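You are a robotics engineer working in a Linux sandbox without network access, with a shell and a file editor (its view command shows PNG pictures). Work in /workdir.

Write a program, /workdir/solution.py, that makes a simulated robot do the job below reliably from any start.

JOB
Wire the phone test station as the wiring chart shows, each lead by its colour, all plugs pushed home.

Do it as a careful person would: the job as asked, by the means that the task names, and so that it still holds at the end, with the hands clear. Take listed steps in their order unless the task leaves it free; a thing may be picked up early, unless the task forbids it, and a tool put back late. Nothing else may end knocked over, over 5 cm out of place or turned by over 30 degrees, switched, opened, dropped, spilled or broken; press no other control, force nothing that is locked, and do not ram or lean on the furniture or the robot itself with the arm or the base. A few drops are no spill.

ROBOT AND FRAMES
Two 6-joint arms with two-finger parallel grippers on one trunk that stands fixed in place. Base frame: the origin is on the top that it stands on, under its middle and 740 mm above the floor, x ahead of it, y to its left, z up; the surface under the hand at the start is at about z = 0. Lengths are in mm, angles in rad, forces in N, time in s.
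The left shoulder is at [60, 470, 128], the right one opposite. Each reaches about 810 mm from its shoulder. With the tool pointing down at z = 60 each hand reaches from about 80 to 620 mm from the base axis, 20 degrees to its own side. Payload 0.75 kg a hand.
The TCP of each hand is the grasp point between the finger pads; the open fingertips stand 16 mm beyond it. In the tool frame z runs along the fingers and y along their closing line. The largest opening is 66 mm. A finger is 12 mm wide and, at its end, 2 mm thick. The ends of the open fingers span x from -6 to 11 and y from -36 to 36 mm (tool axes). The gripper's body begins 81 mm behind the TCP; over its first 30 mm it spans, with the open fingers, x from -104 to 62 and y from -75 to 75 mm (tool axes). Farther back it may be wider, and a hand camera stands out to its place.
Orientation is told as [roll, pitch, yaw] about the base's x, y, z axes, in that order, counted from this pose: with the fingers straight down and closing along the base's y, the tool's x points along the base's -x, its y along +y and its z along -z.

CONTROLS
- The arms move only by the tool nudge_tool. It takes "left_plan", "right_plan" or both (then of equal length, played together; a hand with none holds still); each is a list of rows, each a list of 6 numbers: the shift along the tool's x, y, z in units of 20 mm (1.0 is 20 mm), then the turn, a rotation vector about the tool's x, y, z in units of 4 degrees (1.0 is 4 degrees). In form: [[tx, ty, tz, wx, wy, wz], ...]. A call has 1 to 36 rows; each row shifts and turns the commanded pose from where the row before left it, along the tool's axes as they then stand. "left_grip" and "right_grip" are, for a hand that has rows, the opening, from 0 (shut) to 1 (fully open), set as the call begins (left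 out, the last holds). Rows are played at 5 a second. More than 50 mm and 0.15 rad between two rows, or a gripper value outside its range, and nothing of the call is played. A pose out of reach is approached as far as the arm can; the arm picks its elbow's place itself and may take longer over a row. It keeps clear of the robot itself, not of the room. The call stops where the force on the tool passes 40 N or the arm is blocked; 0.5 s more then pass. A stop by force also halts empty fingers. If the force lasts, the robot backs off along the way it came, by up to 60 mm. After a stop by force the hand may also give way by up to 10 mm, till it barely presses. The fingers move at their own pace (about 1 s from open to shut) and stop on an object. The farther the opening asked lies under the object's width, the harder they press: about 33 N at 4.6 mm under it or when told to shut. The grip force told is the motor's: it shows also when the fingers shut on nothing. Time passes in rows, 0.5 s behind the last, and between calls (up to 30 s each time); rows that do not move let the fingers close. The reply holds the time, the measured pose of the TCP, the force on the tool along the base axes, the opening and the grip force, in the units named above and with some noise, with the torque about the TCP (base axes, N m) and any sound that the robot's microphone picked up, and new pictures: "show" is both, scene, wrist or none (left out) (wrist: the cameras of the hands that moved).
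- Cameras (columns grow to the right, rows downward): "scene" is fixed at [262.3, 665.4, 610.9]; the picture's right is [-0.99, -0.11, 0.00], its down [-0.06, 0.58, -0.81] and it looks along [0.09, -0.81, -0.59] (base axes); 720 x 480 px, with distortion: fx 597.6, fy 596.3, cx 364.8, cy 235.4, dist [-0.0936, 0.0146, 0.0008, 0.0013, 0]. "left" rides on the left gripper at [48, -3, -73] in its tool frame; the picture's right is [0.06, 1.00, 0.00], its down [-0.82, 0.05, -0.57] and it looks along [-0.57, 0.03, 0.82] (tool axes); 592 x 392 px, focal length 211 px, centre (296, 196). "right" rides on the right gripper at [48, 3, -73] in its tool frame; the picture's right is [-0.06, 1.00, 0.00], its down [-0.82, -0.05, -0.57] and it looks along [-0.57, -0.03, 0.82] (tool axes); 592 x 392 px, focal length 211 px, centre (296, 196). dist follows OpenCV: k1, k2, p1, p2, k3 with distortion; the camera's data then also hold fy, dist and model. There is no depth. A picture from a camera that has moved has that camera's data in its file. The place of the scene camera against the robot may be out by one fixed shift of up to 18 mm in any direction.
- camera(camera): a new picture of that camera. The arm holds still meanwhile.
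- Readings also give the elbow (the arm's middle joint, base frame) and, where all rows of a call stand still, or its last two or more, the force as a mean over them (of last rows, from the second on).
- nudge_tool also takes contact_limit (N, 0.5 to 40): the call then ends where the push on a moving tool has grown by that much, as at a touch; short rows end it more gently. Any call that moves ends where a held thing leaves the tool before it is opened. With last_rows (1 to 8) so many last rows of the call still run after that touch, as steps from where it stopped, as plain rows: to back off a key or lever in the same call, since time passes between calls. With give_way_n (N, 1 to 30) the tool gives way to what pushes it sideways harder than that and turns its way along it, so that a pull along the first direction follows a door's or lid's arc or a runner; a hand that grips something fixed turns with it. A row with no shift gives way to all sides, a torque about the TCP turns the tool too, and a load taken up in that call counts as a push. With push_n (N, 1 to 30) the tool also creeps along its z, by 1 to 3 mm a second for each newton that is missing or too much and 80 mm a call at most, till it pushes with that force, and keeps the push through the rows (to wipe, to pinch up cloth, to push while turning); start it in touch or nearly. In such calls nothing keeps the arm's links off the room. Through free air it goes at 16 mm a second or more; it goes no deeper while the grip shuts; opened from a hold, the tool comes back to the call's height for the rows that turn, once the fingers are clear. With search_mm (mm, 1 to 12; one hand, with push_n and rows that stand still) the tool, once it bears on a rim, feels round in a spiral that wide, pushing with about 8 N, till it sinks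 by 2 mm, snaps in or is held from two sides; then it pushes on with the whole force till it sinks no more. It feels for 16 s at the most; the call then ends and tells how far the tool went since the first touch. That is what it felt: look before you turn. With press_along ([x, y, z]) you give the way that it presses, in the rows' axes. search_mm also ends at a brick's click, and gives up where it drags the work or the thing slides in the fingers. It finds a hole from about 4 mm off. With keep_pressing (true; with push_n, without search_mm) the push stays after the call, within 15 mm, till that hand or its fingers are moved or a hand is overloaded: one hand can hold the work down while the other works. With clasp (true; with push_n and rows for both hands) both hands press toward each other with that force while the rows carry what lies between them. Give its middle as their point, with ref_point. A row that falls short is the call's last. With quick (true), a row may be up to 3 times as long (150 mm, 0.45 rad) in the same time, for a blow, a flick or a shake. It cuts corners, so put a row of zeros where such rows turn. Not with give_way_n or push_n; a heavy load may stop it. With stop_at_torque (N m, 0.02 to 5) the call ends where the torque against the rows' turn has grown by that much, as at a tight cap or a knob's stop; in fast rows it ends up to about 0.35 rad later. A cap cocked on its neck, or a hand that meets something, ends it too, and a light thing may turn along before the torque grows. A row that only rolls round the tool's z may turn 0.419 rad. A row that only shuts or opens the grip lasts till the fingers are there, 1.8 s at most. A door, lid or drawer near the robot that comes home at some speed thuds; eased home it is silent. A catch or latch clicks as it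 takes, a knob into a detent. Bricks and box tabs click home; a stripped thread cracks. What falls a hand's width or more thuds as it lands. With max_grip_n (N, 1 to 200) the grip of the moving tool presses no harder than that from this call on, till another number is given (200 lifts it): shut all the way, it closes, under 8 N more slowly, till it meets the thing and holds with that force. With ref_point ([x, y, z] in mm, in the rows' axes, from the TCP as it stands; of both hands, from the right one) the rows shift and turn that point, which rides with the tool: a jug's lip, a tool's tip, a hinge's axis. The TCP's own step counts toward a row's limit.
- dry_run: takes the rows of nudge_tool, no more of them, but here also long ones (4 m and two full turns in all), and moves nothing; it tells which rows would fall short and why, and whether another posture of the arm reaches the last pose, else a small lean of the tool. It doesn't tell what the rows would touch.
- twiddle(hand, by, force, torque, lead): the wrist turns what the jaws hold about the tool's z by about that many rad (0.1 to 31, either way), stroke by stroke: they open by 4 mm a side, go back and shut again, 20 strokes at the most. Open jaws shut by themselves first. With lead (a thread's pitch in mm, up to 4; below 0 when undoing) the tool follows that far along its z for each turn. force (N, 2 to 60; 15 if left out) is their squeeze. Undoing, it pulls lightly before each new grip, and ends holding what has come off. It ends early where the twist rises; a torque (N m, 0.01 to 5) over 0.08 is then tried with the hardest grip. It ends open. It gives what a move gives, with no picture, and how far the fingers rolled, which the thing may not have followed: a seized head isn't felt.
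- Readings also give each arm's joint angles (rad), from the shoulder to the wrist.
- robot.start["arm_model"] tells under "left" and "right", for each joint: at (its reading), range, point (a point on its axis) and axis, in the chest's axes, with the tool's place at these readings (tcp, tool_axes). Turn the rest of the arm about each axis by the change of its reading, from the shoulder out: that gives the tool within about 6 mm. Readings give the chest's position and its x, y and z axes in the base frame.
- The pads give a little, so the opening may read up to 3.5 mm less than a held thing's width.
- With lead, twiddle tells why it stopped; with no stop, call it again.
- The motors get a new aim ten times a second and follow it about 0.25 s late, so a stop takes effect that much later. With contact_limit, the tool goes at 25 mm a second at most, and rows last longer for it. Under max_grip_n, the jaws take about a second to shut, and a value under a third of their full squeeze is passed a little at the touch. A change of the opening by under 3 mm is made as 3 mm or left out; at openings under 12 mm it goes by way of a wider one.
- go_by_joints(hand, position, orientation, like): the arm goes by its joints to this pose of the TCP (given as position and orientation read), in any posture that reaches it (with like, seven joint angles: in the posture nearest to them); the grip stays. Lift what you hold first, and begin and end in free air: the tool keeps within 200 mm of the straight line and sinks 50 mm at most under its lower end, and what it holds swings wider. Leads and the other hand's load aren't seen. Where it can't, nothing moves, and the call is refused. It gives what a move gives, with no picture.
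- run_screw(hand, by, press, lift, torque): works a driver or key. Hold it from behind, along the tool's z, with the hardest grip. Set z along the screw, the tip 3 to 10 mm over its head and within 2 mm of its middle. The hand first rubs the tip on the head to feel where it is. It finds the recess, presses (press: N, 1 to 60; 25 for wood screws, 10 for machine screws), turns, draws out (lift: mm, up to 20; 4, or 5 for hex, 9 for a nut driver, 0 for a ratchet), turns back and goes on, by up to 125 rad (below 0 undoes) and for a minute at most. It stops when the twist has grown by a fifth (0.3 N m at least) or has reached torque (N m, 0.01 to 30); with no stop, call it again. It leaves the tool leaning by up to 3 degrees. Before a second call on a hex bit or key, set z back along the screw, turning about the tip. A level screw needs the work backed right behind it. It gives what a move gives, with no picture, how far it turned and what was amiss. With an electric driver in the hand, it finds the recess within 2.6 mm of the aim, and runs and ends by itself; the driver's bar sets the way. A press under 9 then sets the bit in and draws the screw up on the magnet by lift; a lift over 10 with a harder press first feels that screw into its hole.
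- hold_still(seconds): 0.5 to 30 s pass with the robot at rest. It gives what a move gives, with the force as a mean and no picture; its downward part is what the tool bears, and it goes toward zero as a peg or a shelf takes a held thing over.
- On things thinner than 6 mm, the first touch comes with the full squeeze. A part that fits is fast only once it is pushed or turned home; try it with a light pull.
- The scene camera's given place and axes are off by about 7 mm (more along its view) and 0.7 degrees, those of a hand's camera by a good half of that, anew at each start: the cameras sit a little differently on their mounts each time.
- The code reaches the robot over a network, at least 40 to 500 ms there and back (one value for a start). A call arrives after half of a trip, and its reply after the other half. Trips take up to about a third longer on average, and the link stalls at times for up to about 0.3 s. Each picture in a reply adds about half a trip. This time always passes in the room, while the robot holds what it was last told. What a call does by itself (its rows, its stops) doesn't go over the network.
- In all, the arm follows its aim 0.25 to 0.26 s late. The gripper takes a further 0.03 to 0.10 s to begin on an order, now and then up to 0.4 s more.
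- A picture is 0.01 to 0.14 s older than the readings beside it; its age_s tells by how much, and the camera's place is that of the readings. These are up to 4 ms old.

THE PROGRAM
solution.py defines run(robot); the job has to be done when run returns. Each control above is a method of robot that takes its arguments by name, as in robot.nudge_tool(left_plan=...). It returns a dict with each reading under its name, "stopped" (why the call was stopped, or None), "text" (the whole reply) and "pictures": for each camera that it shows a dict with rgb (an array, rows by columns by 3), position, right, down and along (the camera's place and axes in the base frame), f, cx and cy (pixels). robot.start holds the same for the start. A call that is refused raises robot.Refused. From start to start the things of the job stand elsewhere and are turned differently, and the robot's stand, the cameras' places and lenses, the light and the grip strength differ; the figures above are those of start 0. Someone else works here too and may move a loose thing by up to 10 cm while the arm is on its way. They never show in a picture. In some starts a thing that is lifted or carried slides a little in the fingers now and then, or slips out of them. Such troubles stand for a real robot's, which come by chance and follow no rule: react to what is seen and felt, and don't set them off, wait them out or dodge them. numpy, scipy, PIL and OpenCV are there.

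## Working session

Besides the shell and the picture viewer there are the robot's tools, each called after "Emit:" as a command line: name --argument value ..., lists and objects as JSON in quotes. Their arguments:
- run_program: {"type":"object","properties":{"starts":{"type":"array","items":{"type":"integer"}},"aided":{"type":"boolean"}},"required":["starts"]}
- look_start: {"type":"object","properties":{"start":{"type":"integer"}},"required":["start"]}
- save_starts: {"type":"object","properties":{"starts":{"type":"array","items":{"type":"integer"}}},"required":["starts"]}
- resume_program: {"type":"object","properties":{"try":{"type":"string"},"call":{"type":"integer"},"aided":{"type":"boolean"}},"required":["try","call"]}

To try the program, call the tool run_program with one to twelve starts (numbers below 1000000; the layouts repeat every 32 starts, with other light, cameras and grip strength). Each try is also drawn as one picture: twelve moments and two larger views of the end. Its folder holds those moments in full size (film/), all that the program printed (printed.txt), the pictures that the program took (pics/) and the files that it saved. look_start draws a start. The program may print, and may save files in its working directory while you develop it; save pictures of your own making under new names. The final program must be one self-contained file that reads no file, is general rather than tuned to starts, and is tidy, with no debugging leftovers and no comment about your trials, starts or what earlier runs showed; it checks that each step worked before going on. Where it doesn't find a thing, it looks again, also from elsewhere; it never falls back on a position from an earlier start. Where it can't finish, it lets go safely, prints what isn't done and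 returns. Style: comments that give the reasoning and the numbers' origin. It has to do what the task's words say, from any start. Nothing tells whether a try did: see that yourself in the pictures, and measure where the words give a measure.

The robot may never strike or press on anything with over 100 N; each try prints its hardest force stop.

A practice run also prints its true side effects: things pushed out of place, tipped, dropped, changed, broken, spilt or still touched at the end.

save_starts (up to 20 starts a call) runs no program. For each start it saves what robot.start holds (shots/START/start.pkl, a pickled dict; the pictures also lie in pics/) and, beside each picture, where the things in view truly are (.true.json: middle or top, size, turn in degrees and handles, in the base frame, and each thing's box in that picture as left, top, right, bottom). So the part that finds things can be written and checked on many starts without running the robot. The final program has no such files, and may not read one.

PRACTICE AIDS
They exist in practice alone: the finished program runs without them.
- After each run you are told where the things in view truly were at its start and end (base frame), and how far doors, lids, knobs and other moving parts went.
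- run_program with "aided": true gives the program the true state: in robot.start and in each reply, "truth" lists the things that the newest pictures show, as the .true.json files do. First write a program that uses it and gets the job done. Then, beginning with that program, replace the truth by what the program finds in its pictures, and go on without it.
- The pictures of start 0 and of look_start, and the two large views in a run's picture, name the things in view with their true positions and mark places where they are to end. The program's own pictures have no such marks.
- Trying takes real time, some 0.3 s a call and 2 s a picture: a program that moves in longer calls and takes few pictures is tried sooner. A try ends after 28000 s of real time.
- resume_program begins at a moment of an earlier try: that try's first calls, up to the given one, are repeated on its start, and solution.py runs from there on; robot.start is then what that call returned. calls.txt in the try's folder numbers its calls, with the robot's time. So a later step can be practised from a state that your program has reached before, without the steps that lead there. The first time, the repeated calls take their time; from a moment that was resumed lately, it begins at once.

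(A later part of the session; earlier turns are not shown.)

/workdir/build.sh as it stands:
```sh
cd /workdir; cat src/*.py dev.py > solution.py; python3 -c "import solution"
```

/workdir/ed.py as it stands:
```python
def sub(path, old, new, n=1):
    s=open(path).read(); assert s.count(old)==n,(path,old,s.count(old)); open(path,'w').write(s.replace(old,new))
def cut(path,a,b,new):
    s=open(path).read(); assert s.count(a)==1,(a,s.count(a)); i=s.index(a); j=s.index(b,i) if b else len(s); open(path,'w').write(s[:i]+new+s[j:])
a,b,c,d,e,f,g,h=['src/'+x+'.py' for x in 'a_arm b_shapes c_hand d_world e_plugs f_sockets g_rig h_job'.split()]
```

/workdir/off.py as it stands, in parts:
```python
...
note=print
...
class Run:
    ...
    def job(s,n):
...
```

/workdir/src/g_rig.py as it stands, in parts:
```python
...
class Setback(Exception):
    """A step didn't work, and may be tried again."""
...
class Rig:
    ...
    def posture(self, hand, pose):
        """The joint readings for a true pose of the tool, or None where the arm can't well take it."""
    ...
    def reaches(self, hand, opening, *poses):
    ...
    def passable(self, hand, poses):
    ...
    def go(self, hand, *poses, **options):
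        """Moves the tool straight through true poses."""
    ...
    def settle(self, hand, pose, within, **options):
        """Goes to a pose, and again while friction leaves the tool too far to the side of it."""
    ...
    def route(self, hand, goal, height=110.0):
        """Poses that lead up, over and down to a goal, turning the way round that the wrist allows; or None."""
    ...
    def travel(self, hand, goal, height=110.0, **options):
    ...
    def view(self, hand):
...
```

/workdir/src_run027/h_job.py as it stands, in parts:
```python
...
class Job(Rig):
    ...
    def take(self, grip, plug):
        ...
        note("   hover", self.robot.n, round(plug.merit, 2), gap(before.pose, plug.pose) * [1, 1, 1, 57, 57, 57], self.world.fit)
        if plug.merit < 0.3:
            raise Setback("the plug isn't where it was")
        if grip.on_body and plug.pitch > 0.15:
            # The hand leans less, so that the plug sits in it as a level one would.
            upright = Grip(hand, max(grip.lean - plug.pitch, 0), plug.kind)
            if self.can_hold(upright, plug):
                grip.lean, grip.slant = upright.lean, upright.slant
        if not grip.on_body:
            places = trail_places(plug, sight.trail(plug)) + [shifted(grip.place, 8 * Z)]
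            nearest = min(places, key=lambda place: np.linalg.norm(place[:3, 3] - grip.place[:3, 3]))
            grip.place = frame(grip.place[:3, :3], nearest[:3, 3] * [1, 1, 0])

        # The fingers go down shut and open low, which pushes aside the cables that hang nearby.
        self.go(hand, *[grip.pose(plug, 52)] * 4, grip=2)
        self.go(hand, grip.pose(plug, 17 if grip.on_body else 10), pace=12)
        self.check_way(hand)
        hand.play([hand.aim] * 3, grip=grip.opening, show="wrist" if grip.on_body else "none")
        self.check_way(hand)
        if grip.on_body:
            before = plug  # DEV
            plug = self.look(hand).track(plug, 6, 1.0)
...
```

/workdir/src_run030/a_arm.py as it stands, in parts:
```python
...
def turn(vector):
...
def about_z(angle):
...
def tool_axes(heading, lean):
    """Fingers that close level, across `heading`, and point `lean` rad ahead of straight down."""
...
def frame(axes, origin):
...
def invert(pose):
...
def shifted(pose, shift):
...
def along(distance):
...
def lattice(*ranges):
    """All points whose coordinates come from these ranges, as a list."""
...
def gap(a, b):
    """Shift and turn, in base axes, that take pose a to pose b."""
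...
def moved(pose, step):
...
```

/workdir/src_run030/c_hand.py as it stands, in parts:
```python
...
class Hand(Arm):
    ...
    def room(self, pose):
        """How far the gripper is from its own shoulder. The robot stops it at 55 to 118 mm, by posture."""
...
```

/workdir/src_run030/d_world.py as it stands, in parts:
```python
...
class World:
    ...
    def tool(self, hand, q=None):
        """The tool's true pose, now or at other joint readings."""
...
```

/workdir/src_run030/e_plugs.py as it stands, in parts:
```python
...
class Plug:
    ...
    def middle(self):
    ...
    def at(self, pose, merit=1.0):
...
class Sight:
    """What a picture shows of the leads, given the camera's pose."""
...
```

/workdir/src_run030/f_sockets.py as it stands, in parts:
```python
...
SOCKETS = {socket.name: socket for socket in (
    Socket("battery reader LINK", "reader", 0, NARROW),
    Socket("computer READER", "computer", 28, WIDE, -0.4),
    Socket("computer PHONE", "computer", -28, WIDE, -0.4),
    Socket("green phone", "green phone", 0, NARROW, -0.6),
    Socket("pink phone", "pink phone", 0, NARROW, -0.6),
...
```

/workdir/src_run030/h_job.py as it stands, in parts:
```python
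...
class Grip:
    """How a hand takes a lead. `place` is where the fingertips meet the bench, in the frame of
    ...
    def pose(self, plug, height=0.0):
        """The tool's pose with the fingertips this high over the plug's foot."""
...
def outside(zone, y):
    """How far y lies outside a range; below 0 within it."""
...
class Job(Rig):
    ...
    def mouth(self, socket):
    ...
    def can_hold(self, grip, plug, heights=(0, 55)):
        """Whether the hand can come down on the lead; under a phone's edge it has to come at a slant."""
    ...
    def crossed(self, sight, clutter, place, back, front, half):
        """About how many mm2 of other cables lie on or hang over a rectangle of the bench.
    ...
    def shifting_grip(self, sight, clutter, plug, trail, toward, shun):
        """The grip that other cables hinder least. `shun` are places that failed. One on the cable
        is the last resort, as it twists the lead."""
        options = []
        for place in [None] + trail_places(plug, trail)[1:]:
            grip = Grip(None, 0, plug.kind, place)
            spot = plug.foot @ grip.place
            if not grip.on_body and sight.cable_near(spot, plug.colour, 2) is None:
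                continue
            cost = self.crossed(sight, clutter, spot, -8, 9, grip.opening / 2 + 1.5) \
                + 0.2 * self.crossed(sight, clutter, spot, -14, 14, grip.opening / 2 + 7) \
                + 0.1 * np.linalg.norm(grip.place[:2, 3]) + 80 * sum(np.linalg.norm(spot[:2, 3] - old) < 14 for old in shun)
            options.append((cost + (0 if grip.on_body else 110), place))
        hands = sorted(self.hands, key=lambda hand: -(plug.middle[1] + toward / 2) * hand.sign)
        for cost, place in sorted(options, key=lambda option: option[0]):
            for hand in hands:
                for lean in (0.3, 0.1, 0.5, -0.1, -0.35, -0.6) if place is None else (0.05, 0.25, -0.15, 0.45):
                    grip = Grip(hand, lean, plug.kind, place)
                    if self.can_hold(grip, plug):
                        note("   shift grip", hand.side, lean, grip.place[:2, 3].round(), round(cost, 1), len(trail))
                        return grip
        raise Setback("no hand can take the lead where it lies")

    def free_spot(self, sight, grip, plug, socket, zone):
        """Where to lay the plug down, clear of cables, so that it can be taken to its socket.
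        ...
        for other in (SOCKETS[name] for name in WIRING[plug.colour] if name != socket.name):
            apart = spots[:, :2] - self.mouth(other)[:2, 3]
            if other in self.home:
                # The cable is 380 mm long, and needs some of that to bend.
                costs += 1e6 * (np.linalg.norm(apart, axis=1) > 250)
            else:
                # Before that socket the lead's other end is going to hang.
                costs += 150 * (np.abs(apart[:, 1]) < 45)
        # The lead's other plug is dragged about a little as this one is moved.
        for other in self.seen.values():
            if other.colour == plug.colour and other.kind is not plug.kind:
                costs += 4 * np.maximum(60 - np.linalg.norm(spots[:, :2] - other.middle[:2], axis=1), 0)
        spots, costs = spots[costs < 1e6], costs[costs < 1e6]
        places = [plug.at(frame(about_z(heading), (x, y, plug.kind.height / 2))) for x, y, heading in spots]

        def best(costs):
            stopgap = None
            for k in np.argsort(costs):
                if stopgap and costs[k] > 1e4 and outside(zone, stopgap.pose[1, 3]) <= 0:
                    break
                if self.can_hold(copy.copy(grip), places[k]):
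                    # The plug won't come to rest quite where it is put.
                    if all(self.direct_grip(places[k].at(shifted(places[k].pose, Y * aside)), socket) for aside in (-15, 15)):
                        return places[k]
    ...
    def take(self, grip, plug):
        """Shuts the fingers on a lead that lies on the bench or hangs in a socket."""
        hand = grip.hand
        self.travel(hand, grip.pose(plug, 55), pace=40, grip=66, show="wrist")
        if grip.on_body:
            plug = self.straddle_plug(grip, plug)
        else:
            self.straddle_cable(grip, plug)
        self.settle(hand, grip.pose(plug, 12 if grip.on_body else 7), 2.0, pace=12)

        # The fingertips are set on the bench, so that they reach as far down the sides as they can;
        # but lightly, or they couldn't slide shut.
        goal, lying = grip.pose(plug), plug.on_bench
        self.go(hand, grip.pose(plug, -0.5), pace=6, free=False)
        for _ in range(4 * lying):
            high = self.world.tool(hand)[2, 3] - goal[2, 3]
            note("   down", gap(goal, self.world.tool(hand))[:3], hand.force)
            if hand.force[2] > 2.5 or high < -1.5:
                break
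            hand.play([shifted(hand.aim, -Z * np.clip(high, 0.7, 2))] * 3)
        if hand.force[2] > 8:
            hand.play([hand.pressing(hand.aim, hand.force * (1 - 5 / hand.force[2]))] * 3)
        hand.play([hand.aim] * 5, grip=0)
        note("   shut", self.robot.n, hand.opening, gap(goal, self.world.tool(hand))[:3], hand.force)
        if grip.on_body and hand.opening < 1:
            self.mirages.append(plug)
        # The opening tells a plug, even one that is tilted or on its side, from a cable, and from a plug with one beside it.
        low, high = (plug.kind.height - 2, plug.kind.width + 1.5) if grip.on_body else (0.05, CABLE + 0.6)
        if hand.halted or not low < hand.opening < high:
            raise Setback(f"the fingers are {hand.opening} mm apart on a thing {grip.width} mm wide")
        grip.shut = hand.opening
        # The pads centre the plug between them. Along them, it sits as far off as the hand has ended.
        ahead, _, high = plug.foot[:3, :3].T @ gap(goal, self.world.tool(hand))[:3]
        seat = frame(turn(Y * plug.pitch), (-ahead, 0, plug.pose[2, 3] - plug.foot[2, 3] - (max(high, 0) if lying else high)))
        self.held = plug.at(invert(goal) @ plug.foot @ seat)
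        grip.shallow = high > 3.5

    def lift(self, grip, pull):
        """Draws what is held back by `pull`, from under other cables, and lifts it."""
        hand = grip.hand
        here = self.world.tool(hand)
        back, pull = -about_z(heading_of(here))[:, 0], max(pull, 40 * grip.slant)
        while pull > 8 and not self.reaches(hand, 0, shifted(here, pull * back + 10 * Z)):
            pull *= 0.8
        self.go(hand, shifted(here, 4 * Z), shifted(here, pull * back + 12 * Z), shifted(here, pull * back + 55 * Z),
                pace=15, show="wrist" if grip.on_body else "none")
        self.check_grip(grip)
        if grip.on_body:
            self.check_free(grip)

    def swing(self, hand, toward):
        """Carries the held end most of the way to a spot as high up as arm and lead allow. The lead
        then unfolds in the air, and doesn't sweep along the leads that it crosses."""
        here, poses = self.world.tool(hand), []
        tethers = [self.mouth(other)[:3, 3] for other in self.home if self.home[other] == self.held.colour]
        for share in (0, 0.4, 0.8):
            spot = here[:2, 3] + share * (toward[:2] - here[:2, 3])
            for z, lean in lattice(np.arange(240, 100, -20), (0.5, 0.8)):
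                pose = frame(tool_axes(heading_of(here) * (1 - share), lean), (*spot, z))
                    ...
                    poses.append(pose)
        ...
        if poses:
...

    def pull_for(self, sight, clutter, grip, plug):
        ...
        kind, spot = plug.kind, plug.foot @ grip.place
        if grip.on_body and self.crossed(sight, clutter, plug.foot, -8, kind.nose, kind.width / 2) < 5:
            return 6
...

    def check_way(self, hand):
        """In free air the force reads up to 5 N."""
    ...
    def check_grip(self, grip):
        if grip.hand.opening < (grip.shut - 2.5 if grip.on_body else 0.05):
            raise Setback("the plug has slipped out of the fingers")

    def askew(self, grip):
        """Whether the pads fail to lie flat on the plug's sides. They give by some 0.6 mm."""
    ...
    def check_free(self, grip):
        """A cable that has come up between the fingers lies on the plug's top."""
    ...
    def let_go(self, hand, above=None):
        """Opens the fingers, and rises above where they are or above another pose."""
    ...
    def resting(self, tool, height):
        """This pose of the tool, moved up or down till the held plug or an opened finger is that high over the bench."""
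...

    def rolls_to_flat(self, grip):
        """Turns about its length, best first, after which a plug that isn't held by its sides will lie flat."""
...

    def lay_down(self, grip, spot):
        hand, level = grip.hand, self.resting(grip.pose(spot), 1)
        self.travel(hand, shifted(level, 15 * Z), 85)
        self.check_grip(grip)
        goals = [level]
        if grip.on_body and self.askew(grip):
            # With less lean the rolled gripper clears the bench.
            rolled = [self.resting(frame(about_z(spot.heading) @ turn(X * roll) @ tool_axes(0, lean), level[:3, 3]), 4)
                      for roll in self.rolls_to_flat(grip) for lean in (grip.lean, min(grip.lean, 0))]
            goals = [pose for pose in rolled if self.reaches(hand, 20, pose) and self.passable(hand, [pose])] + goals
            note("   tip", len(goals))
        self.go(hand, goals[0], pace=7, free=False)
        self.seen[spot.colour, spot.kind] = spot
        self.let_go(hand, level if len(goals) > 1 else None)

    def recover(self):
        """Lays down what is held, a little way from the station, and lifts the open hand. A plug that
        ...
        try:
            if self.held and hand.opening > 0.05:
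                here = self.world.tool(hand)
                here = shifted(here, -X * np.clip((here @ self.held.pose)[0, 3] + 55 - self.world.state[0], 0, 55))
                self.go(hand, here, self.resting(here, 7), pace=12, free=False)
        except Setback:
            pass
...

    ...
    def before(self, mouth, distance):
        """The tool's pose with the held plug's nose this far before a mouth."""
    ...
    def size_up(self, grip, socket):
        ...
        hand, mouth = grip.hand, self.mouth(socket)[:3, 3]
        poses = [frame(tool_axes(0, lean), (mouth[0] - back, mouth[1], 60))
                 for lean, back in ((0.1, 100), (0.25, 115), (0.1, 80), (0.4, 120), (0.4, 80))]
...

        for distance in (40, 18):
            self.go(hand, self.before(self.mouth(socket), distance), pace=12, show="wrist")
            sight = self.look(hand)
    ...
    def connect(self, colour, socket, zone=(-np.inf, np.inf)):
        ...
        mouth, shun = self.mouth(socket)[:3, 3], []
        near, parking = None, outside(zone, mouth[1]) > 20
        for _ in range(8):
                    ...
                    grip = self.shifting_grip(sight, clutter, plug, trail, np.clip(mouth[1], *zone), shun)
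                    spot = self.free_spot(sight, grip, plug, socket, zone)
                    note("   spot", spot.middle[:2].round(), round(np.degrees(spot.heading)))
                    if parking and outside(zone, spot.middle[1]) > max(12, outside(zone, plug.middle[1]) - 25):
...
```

View /workdir/view/a.png

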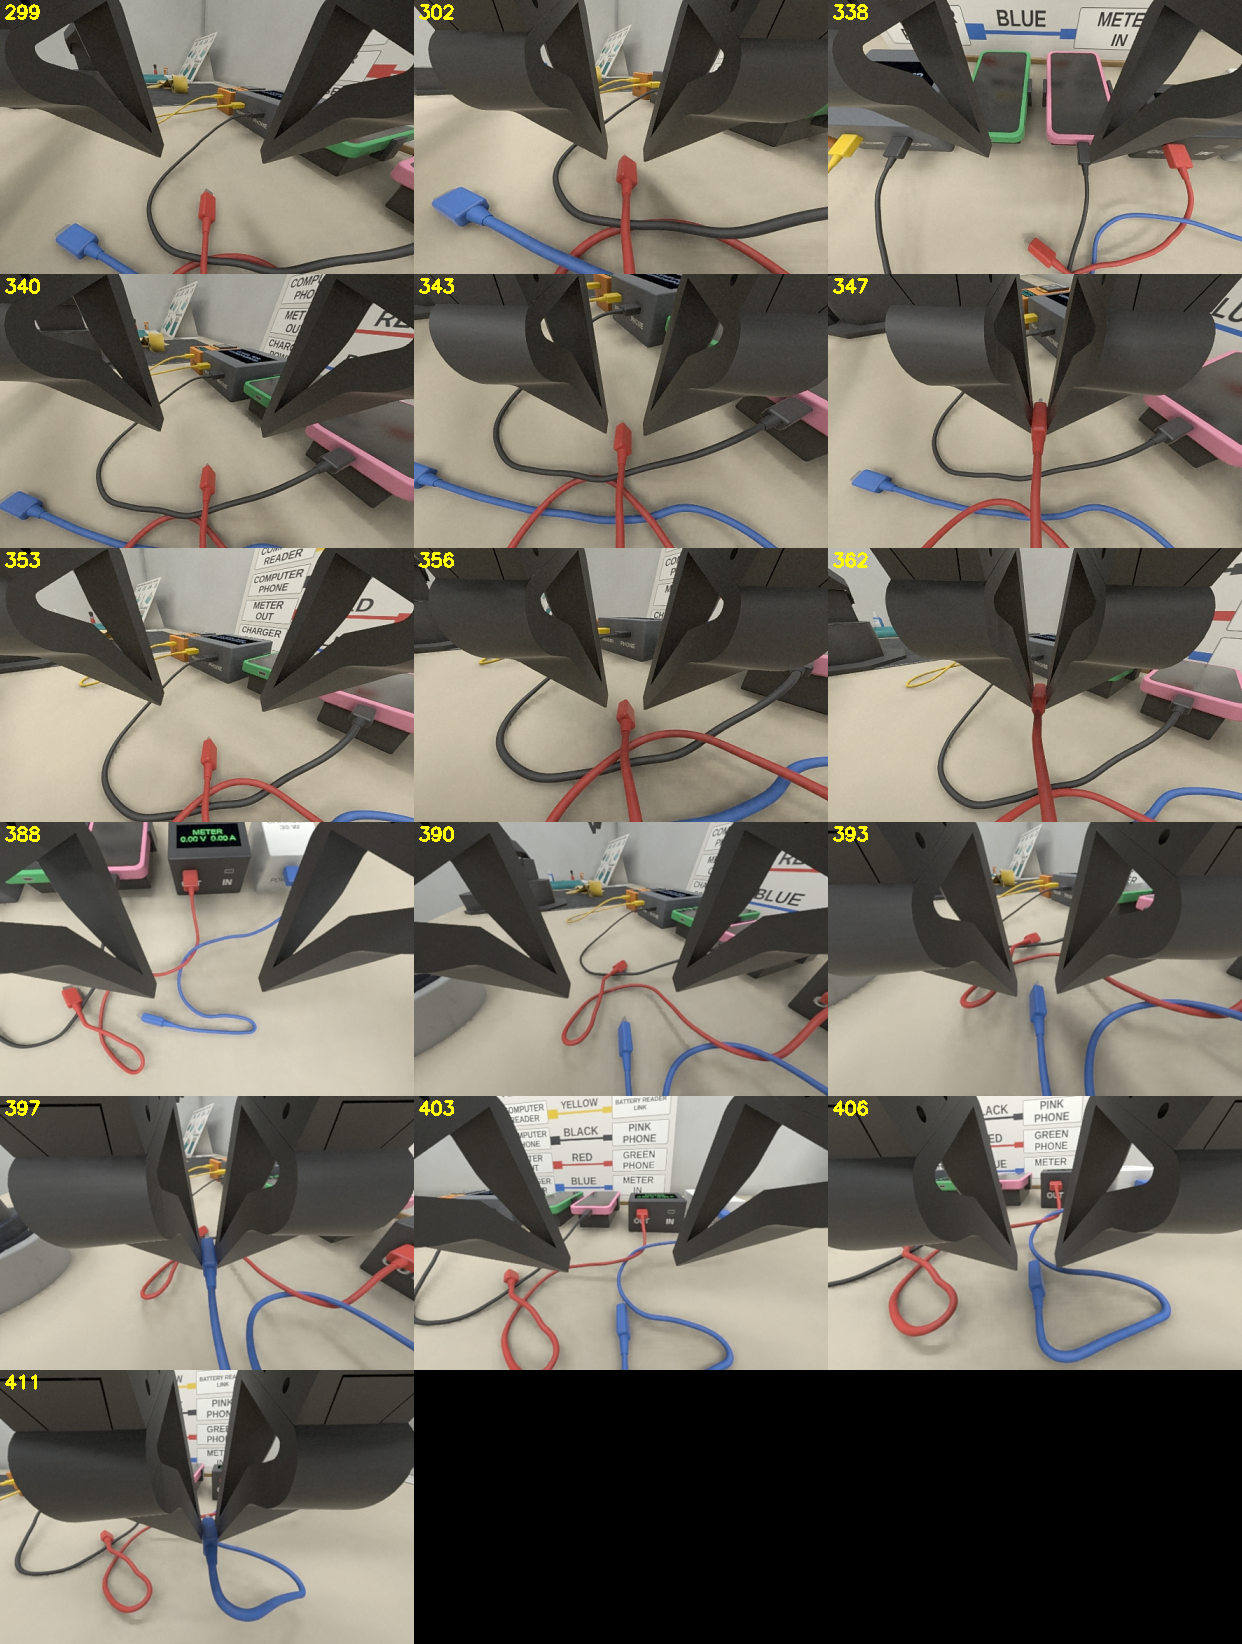

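```bash
cd /workdir && grep -h "mm apart on a thing 1" runs/02[1-9]_*/notes.txt runs/030_*/notes.txt | awk '{print $6"/"$12}' | sort -n | tr '\n' ' '; echo; for r in 027 028 029 030; do for d in runs/${r}_*; do awk -v d=$d '/^[0-9]+ (yellow|black|red|blue)/{l=$0} /shift grip/ && !/\[-10\./{print d, substr(l,1,95), "|", $3,$4,$5,$6,$7,$8}' $d/notes.txt; done; done | sed 's/runs\///; s/merit //' | grep -v "start22\|start48" | cut -c1-170
```

```text
2.2/12 13.5/12 13.5/12 
028_start27 246 blue meter IN [ 249. -333.] 20 0.74 crossed 74 ('right', 0.25)  | right -0.15 [-79. 1.] 117.9 22
028_start27 257 blue meter IN [ 213. -346.] 14 0.5 crossed 131 None  | right -0.15 [-67. 24.] 117.1 41
028_start29 233 red green phone [ 298. -134.] 36 0.65 crossed 56 None  | right 0.05 [-59. 1.] 115.9 41
028_start43 68 blue charger POWER [202. -52.] 57 0.67 crossed 136 None PARK [ -inf -263.] | right 0.05 [-80. 3.] 118.0 41
028_start57 233 red green phone [ 291. -168.] 46 0.88 crossed 0 None  | right 0.05 [-83. 2.] 118.3 41
029_start36 251 black computer PHONE [239. 138.] -20 0.61 crossed 0 ('left', 0.5)  | left 0.05 [-39. -3.] 114.0 41
029_start55 189 blue meter IN [ 197. -390.] -77 0.65 crossed 0 None  | right 0.45 [-118. -10.] 122.2 41
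029_start55 199 blue meter IN [ 198. -390.] -78 0.61 crossed 0 None  | right 0.05 [-134. -11.] 123.5 41
029_start55 211 blue meter IN [ 199. -390.] -78 0.6 crossed 0 None  | right 0.05 [-148. -19.] 124.9 41
029_start55 222 blue meter IN [ 199. -390.] -77 0.62 crossed 0 None  | right 0.05 [-162. -25.] 126.4 41
029_start55 232 blue meter IN [ 199. -390.] -77 0.61 crossed 0 None  | right 0.05 [-176. -33.] 142.6 41
029_start55 266 blue meter IN [ 209. -368.] -46 0.67 crossed 0 ('right', 0.5)  | right 0.05 [-39. 0.] 113.9 41
029_start56 250 black computer PHONE [386. -44.] 27 0.46 crossed 68 None  | right 0.05 [-84. -2.] 118.4 41
029_start56 261 black computer PHONE [387. -45.] 26 0.5 crossed 65 None  | right 0.05 [-100. -3.] 120.0 22
029_start56 310 red green phone [ 358. -234.] -5 0.93 crossed 123 None  | right 0.05 [-39. 0.] 113.9 20
029_start56 406 black computer PHONE [427. -15.] 41 0.57 crossed 0 None  | left 0.05 [-94. 64.] 122.6 41
030_start45 194 red meter OUT [291.  29.] -49 0.86 crossed 1 None  | right -0.15 [-80. -3.] 118.0 41
```

```bash
cd /workdir && python3 lg.py 030 47 48 54 | cut -c1-260; cat > t9.py <<'E'
from off import *
R=Run(30,47)
for n in (48,49,50,51,52):
    J=R.job(n); H=J.busy; print(n,J.world.tool(H)[:3,3],H.pose[:3,3],H.q,H.force,H.sag*1000,[ (t['name'],t.get('middle')) for t in R.L[n][2].get('truth',[]) if 'narrow yellow' in t['name']])
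R=Run(30,86); J=R.job(296); H=J.busy; s=SOCKETS['battery reader LINK']; mouth=J.mouth(s)[:3,3]
print(J.world.tool(H)[:3,3],H.q,H.limits.T)
for lean,back in ((0.1, 100), (0.25, 115), (0.1, 80), (0.4, 120), (0.4, 80)):
    p=frame(tool_axes(0, lean), (mouth[0] - back, mouth[1], 60)); print(lean,back,J.reaches(H,0,p),H.room(p),J.posture(H,p),J.route(H,p,90) is not None, J.route(H,p,60) is not None, H.room(shifted(p,30*Z)))
for d in (50,40,18,0):
    p=J.before(J.mouth(s),d); print(d,J.reaches(H,0,p),H.room(p),J.posture(H,p),J.route(H,p,90) is not None,J.route(H,p,60) is not None,H.room(shifted(p,40*Z)))
E
python3 t9.py
```

```text
48 l 6 g None tip [155.9 104.3  54.5] hd -58 lean 0.29 F [-0.8, 0.4, -1.0] w 11.2 33.0 P  
49 l 18 g None tip [198.2 297.1 222.7] hd -12 lean 0.5 F [-0.1, -0.6, 1.5] w 11.2 33.5   
50 l 15 g None tip [212.  343.   15.3] hd 46 lean 0.29 F [-0.4, -0.3, 1.7] w 11.2 33.1   
51 l 4 g None tip [213.  342.6   9.5] hd 46 lean 0.3 F [-1.5, 0.4, 5.4] w 11.2 32.7   stopped in row 4 (left hand): the force on the tool passed its limit at 49 N (the readings are from after the 
52 l 3 g None tip [213.1 342.6   9.4] hd 45 lean 0.3 F [-7.7, 0.1, 25.6] w 11.4 32.7   
53 l 3 g 23 tip [213.8 341.3  10.3] hd 45 lean 0.3 F [0.1, -0.3, 1.2] w 23.3 0.1   
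54 l 5 g None tip [211.2 339.9  62.5] hd 46 lean 0.3 F [0.2, 0.5, -2.6] w 23.3 0.0   
48 [158.85  99.16  73.03] [162.5 102.5  70.7] [ 1.36  0.05  2.09 -0.16  0.74  0.43] [-0.8  0.4 -1. ] [  2.42  -5.01   1.86  10.48 -11.28  -8.5 ] [('narrow yellow plug', None)]
49 [200.18 297.01 242.05] [202.1 298.8 238. ] [ 1.26 -0.68  2.2  -0.43  1.36  1.06] [-0.1 -0.6  1.5] [ -3.35   5.98   0.14   6.74 -10.    -6.79] [('narrow yellow plug', None)]
50 [216.18 347.33  33.74] [216.6 350.5  31.2] [ 0.94 -0.24  2.6  -0.38  0.88  1.99] [-0.4 -0.3  1.7] [-0.88  4.72  0.43  0.74 -4.78 -0.36] [('narrow yellow plug', None)]
51 [216.88 346.79  28.09] [217.3 350.1  25.6] [ 0.95 -0.22  2.61 -0.41  0.85  2.03] [-1.5  0.4  5.4] [-0.88  4.72  0.43  0.74 -4.78 -0.36] [('narrow yellow plug', None)]
52 [216.98 346.8   27.99] [217.4 350.1  25.5] [ 0.95 -0.22  2.61 -0.4   0.85  2.02] [-7.7  0.1 25.6] [-0.88  4.72  0.43  0.74 -4.78 -0.36] [('narrow yellow plug', None)]
[218.86 169.52  76.19] [ 1.35  0.    2.19 -0.55  0.92  1.75] [[-3.05 -1.82  0.03 -3.05 -1.83 -3.05]
 [ 3.05  1.22  3.11  3.05  2.2   3.05]]
0.1 100 False 82.56576300682816 None False False 90.04135246776738
0.25 115 False 65.92246459103444 None False False 70.42970239070371
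0.1 80 False 98.28099488962769 None True True 104.63982936635567
0.4 120 False 61.99625842326892 None False False 60.80506768313463
0.4 80 False 84.95811521515442 None False False 84.09281502231504
50 False 92.83260284656657 None False False 88.00511706888722
40 False 100.25965837168083 None True True 95.80713739511442
18 True 117.94504812407034 [ 0.92 -0.41  2.69 -0.62  0.65  1.46] True True 114.18424959699763
0 True 133.37326148429182 [ 0.84 -0.37  2.66 -0.62  0.61  1.39] True True 130.05935321228327
```

```bash
cd /workdir && cat > e2.py <<'E'
from ed import *
sub(h,'''near, parking = None, outside(zone, mouth[1]) > 20''','''near, parking = None, outside(zone, mouth[1]) > 0''')
# size-up pose
cut(h,'''        poses = [frame(tool_axes(0, lean), (mouth[0] - back, mouth[1], 60))''','''        self.check_grip(grip)
        tool = self.world.tool(hand)
        sight = Sight(hand.view(1)''','''        poses = [frame(tool_axes(0, lean), (mouth[0] - back, mouth[1] - aside * hand.sign, 60)) for aside in (0, 40, 80)
                 for lean, back in ((0.1, 100), (0.25, 115), (0.1, 80), (0.4, 120), (0.4, 80))]
        height = 60 if abs(self.world.tool(hand)[1, 3] - mouth[1]) < 30 else 90
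        pose = next((pose for pose in poses if self.reaches(hand, 0, pose) and self.route(hand, pose, height)),
                    self.before(self.mouth(socket), 30))
        self.travel(hand, pose, height, show="wrist")
''')
sub(h,'''        for distance in (40, 18):
''','''        for distance in (40, 18) if self.passable(hand, [self.before(self.mouth(socket), 40)]) else (18, 14):
''')
# hard distance to other plugs; gentle laying down
cut(h,'''        # The lead's other plug is dragged about a little as this one is moved.''','''        spots, costs = spots[costs < 1e6]''','''        for other in self.seen.values():
            apart = np.linalg.norm(spots[:, :2] - other.middle[:2], axis=1)
            costs += 1e6 * (apart < 38)
            if other.colour == plug.colour:
                # The lead's other plug is dragged about a little as this one is moved.
                costs += 4 * np.maximum(60 - apart, 0)
''')
cut(h,'    def lay_down(self, grip, spot):','    def recover(self):','''    def lay_down(self, grip, spot):
        hand, level = grip.hand, self.resting(grip.pose(spot), 2)
        self.travel(hand, shifted(level, 14 * Z), 85)
        self.check_grip(grip)
        goals = [level]
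        if self.askew(grip):
            # With less lean the rolled gripper clears the bench.
            rolled = [self.resting(frame(about_z(spot.heading) @ turn(X * roll) @ tool_axes(0, lean), level[:3, 3]), 4)
                      for roll in self.rolls_to_flat(grip) for lean in (grip.lean, min(grip.lean, 0))]
            goals = [pose for pose in rolled if self.reaches(hand, 20, pose) and self.passable(hand, [pose])] + goals
            note("   tip", len(goals))
        self.set_down(hand, goals[0])
        self.seen[spot.colour, spot.kind] = spot
        self.let_go(hand, level if len(goals) > 1 else None)

''')
sub(h,'''    def rolls_to_flat(self, grip):''','''    def set_down(self, hand, pose):
        """Goes the last way down in two steps, as something may lie there and the arm is stiff."""
        for height in (7, 0):
            if hand.force[2] < 7:
                self.go(hand, shifted(pose, height * Z), pace=7, free=False)

    def rolls_to_flat(self, grip):''')
sub(h,'''                self.go(hand, here, self.resting(here, 7), pace=12, free=False)
''','''                self.go(hand, here, self.resting(here, 21), pace=12, free=False)
                self.set_down(hand, self.resting(here, 7))
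''')
sub(h,'self.held and hand.opening > 0.05','self.held and hand.opening > 1')
# cable grips drag
sub(h,'''        self.settle(hand, grip.pose(plug, 12 if grip.on_body else 7), 2.0, pace=12)
''','''        self.settle(hand, grip.pose(plug, 12 if grip.on_body else 7), 2.0, pace=12)
        self.check_way(hand)
''')
sub(h,'self.go(hand, grip.pose(plug, -0.5), pace=6, free=False)','self.go(hand, grip.pose(plug, -0.5), pace=4.5, free=False)')
sub(h,'plug.kind.width + 1.5) if grip.on_body','plug.kind.width + 1.8) if grip.on_body')
sub(h,'''        self.held = plug.at(invert(goal) @ plug.foot @ seat)
''','''        self.held = plug.at(invert(goal) @ plug.foot @ seat) if grip.on_body else None
''')
cut(h,'''                pace=15, show="wrist" if grip.on_body else "none")''','    def swing(self','''                pace=15, show="wrist")
        self.check_grip(grip)
        self.check_free(grip)

    def drag(self, sight, clutter, grip, plug):
        """Draws a lead back along the bench by its cable, so that its plug comes free. Lifted by
        the cable it would keep the bend, which then lies over and stands the plug on its side."""
        hand, start, options = grip.hand, plug.foot @ grip.place, []
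        here = shifted(self.world.tool(hand), 5 * Z)
        for way, length in lattice((0, -0.5, 0.5, -1, 1), (55, 35)):
            path = start @ frame(about_z(way), (0, 0, 0))
            end = shifted(here, -length * path[:3, 0])
            if self.reaches(hand, grip.opening, end) and self.passable(hand, [here, end]):
                options.append((0.2 * self.crossed(sight, clutter, path, -length - 8, -8, 8) + 20 * abs(way) - length, end))
        if not options:
            raise Setback("there is no room to draw the lead back")
        end = min(options, key=lambda option: option[0])[1]
        note("   drag", gap(here, end)[:2])
        self.go(hand, here, end, pace=8, free=False)
        self.seen[plug.colour, plug.kind] = plug.at(plug.pose @ along(-np.linalg.norm(gap(here, end)[:2])))
        self.let_go(hand)

''')
sub(h,'''        """Draws what is held back by `pull`, from under other cables, and lifts it."""''','''        """Draws the held plug back by `pull`, from under other cables, and lifts it."""''')
sub(h,'''        if grip.on_body and self.crossed(sight, clutter, plug.foot, -8, kind.nose, kind.width / 2) < 5:''','''        if self.crossed(sight, clutter, plug.foot, -8, kind.nose, kind.width / 2) < 5:''')
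sub(h,'''        if grip.hand.opening < (grip.shut - 2.5 if grip.on_body else 0.05):''','''        if grip.hand.opening < grip.shut - 2.5:''')
sub(h,'''+ 0.1 * np.linalg.norm(grip.place[:2, 3]) + 80 * sum(np.linalg.norm(spot[:2, 3] - old) < 14 for old in shun)
            options.append((cost + (0 if grip.on_body else 110), place))''','''+ 0.1 * np.linalg.norm(grip.place[:2, 3]) + 150 * sum(np.linalg.norm(spot[:2, 3] - old) < 14 for old in shun)
            options.append((cost + (0 if grip.on_body else 250), place))''')
sub(h,'''                    spot = self.free_spot(sight, grip, plug, socket, zone)
                    note("   spot"''','''                    if not grip.on_body:
                        self.take(grip, plug)
                        self.drag(sight, clutter, grip, plug)
                        continue
                    spot = self.free_spot(sight, grip, plug, socket, zone)
                    note("   spot"''')
E
python3 e2.py && sh build.sh && cat > fz.py <<'E'
# every socket of every station place: is there a way from the size-up pose to the seat?
from off import *
from multiprocessing import Pool
def one(a):
    run,start,x,y=a
    R=Run(run,start); J=R.job(16); J.home={}; J.world.state[:3]=(x,y-40,0); out=[]
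    for s in SOCKETS.values():
        plug=Plug('red',s.kind,frame(np.eye(3),(0,0,s.kind.height/2))); seated=plug.at(J.mouth(s)); mouth=J.mouth(s)[:3,3]; res=[]
        for H in J.hands:
            for lean in (0.5,0.6,0.7,0.38,0.25):
                G=Grip(H,lean,s.kind)
                if not J.can_hold(copy.copy(G),seated,(0,40)): continue
                J.busy=H; J.held=plug.at(invert(G.pose(plug))@plug.pose)
                poses=[frame(tool_axes(0, l), (mouth[0] - back, mouth[1] - aside * H.sign, 60)) for aside in (0, 40, 80) for l, back in ((0.1, 100), (0.25, 115), (0.1, 80), (0.4, 120), (0.4, 80))]
                k=next((k for k,p in enumerate(poses) if J.reaches(H,0,p)),None)
                if k is None: res.append(f'{H.side[0]}{lean}:nopose'); continue
                H.q=J.posture(H,poses[k]); M=J.mouth(s)
                far=J.passable(H,[J.before(M,40)])
                ok=J.passable(H,[J.before(M,d) for d in ((40,) if far else ())+(18,12,3,-s.kind.nose)]) and J.reaches(H,G.width,J.before(M,-s.kind.nose))
                if not ok or k>4 or not far: res.append(f"{H.side[0]}{lean}:{k}{'' if far else 'n'}{'' if ok else ' FAIL'}")
                else: res.append('.')
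        if set(res)!={'.'}: out.append((x,y,s.name,res))
    return out
with Pool(8) as p:
    for o in p.map(one,[(30,86,x,y) for x in (290,340,390,440) for y in (-50,0,50,100)]):
        for l in o: print(*l)
E
python3 fz.py; grep -ho "passed its limit at [0-9]* N" runs/0[23]*/notes.txt | awk '{print $5}' | sort -n | tr '\n' ' '
```

```text
290 -50 charger POWER ['r0.5:7n', 'r0.38:7n', 'r0.25:7']
290 100 battery reader LINK ['l0.5:5', 'l0.6:5', 'l0.38:5', 'l0.25:5']
40 48 49 54 63 
```

```bash
cd /workdir; rm -rf src_run031; cp -r src src_run031
```

```text
(no output)
```

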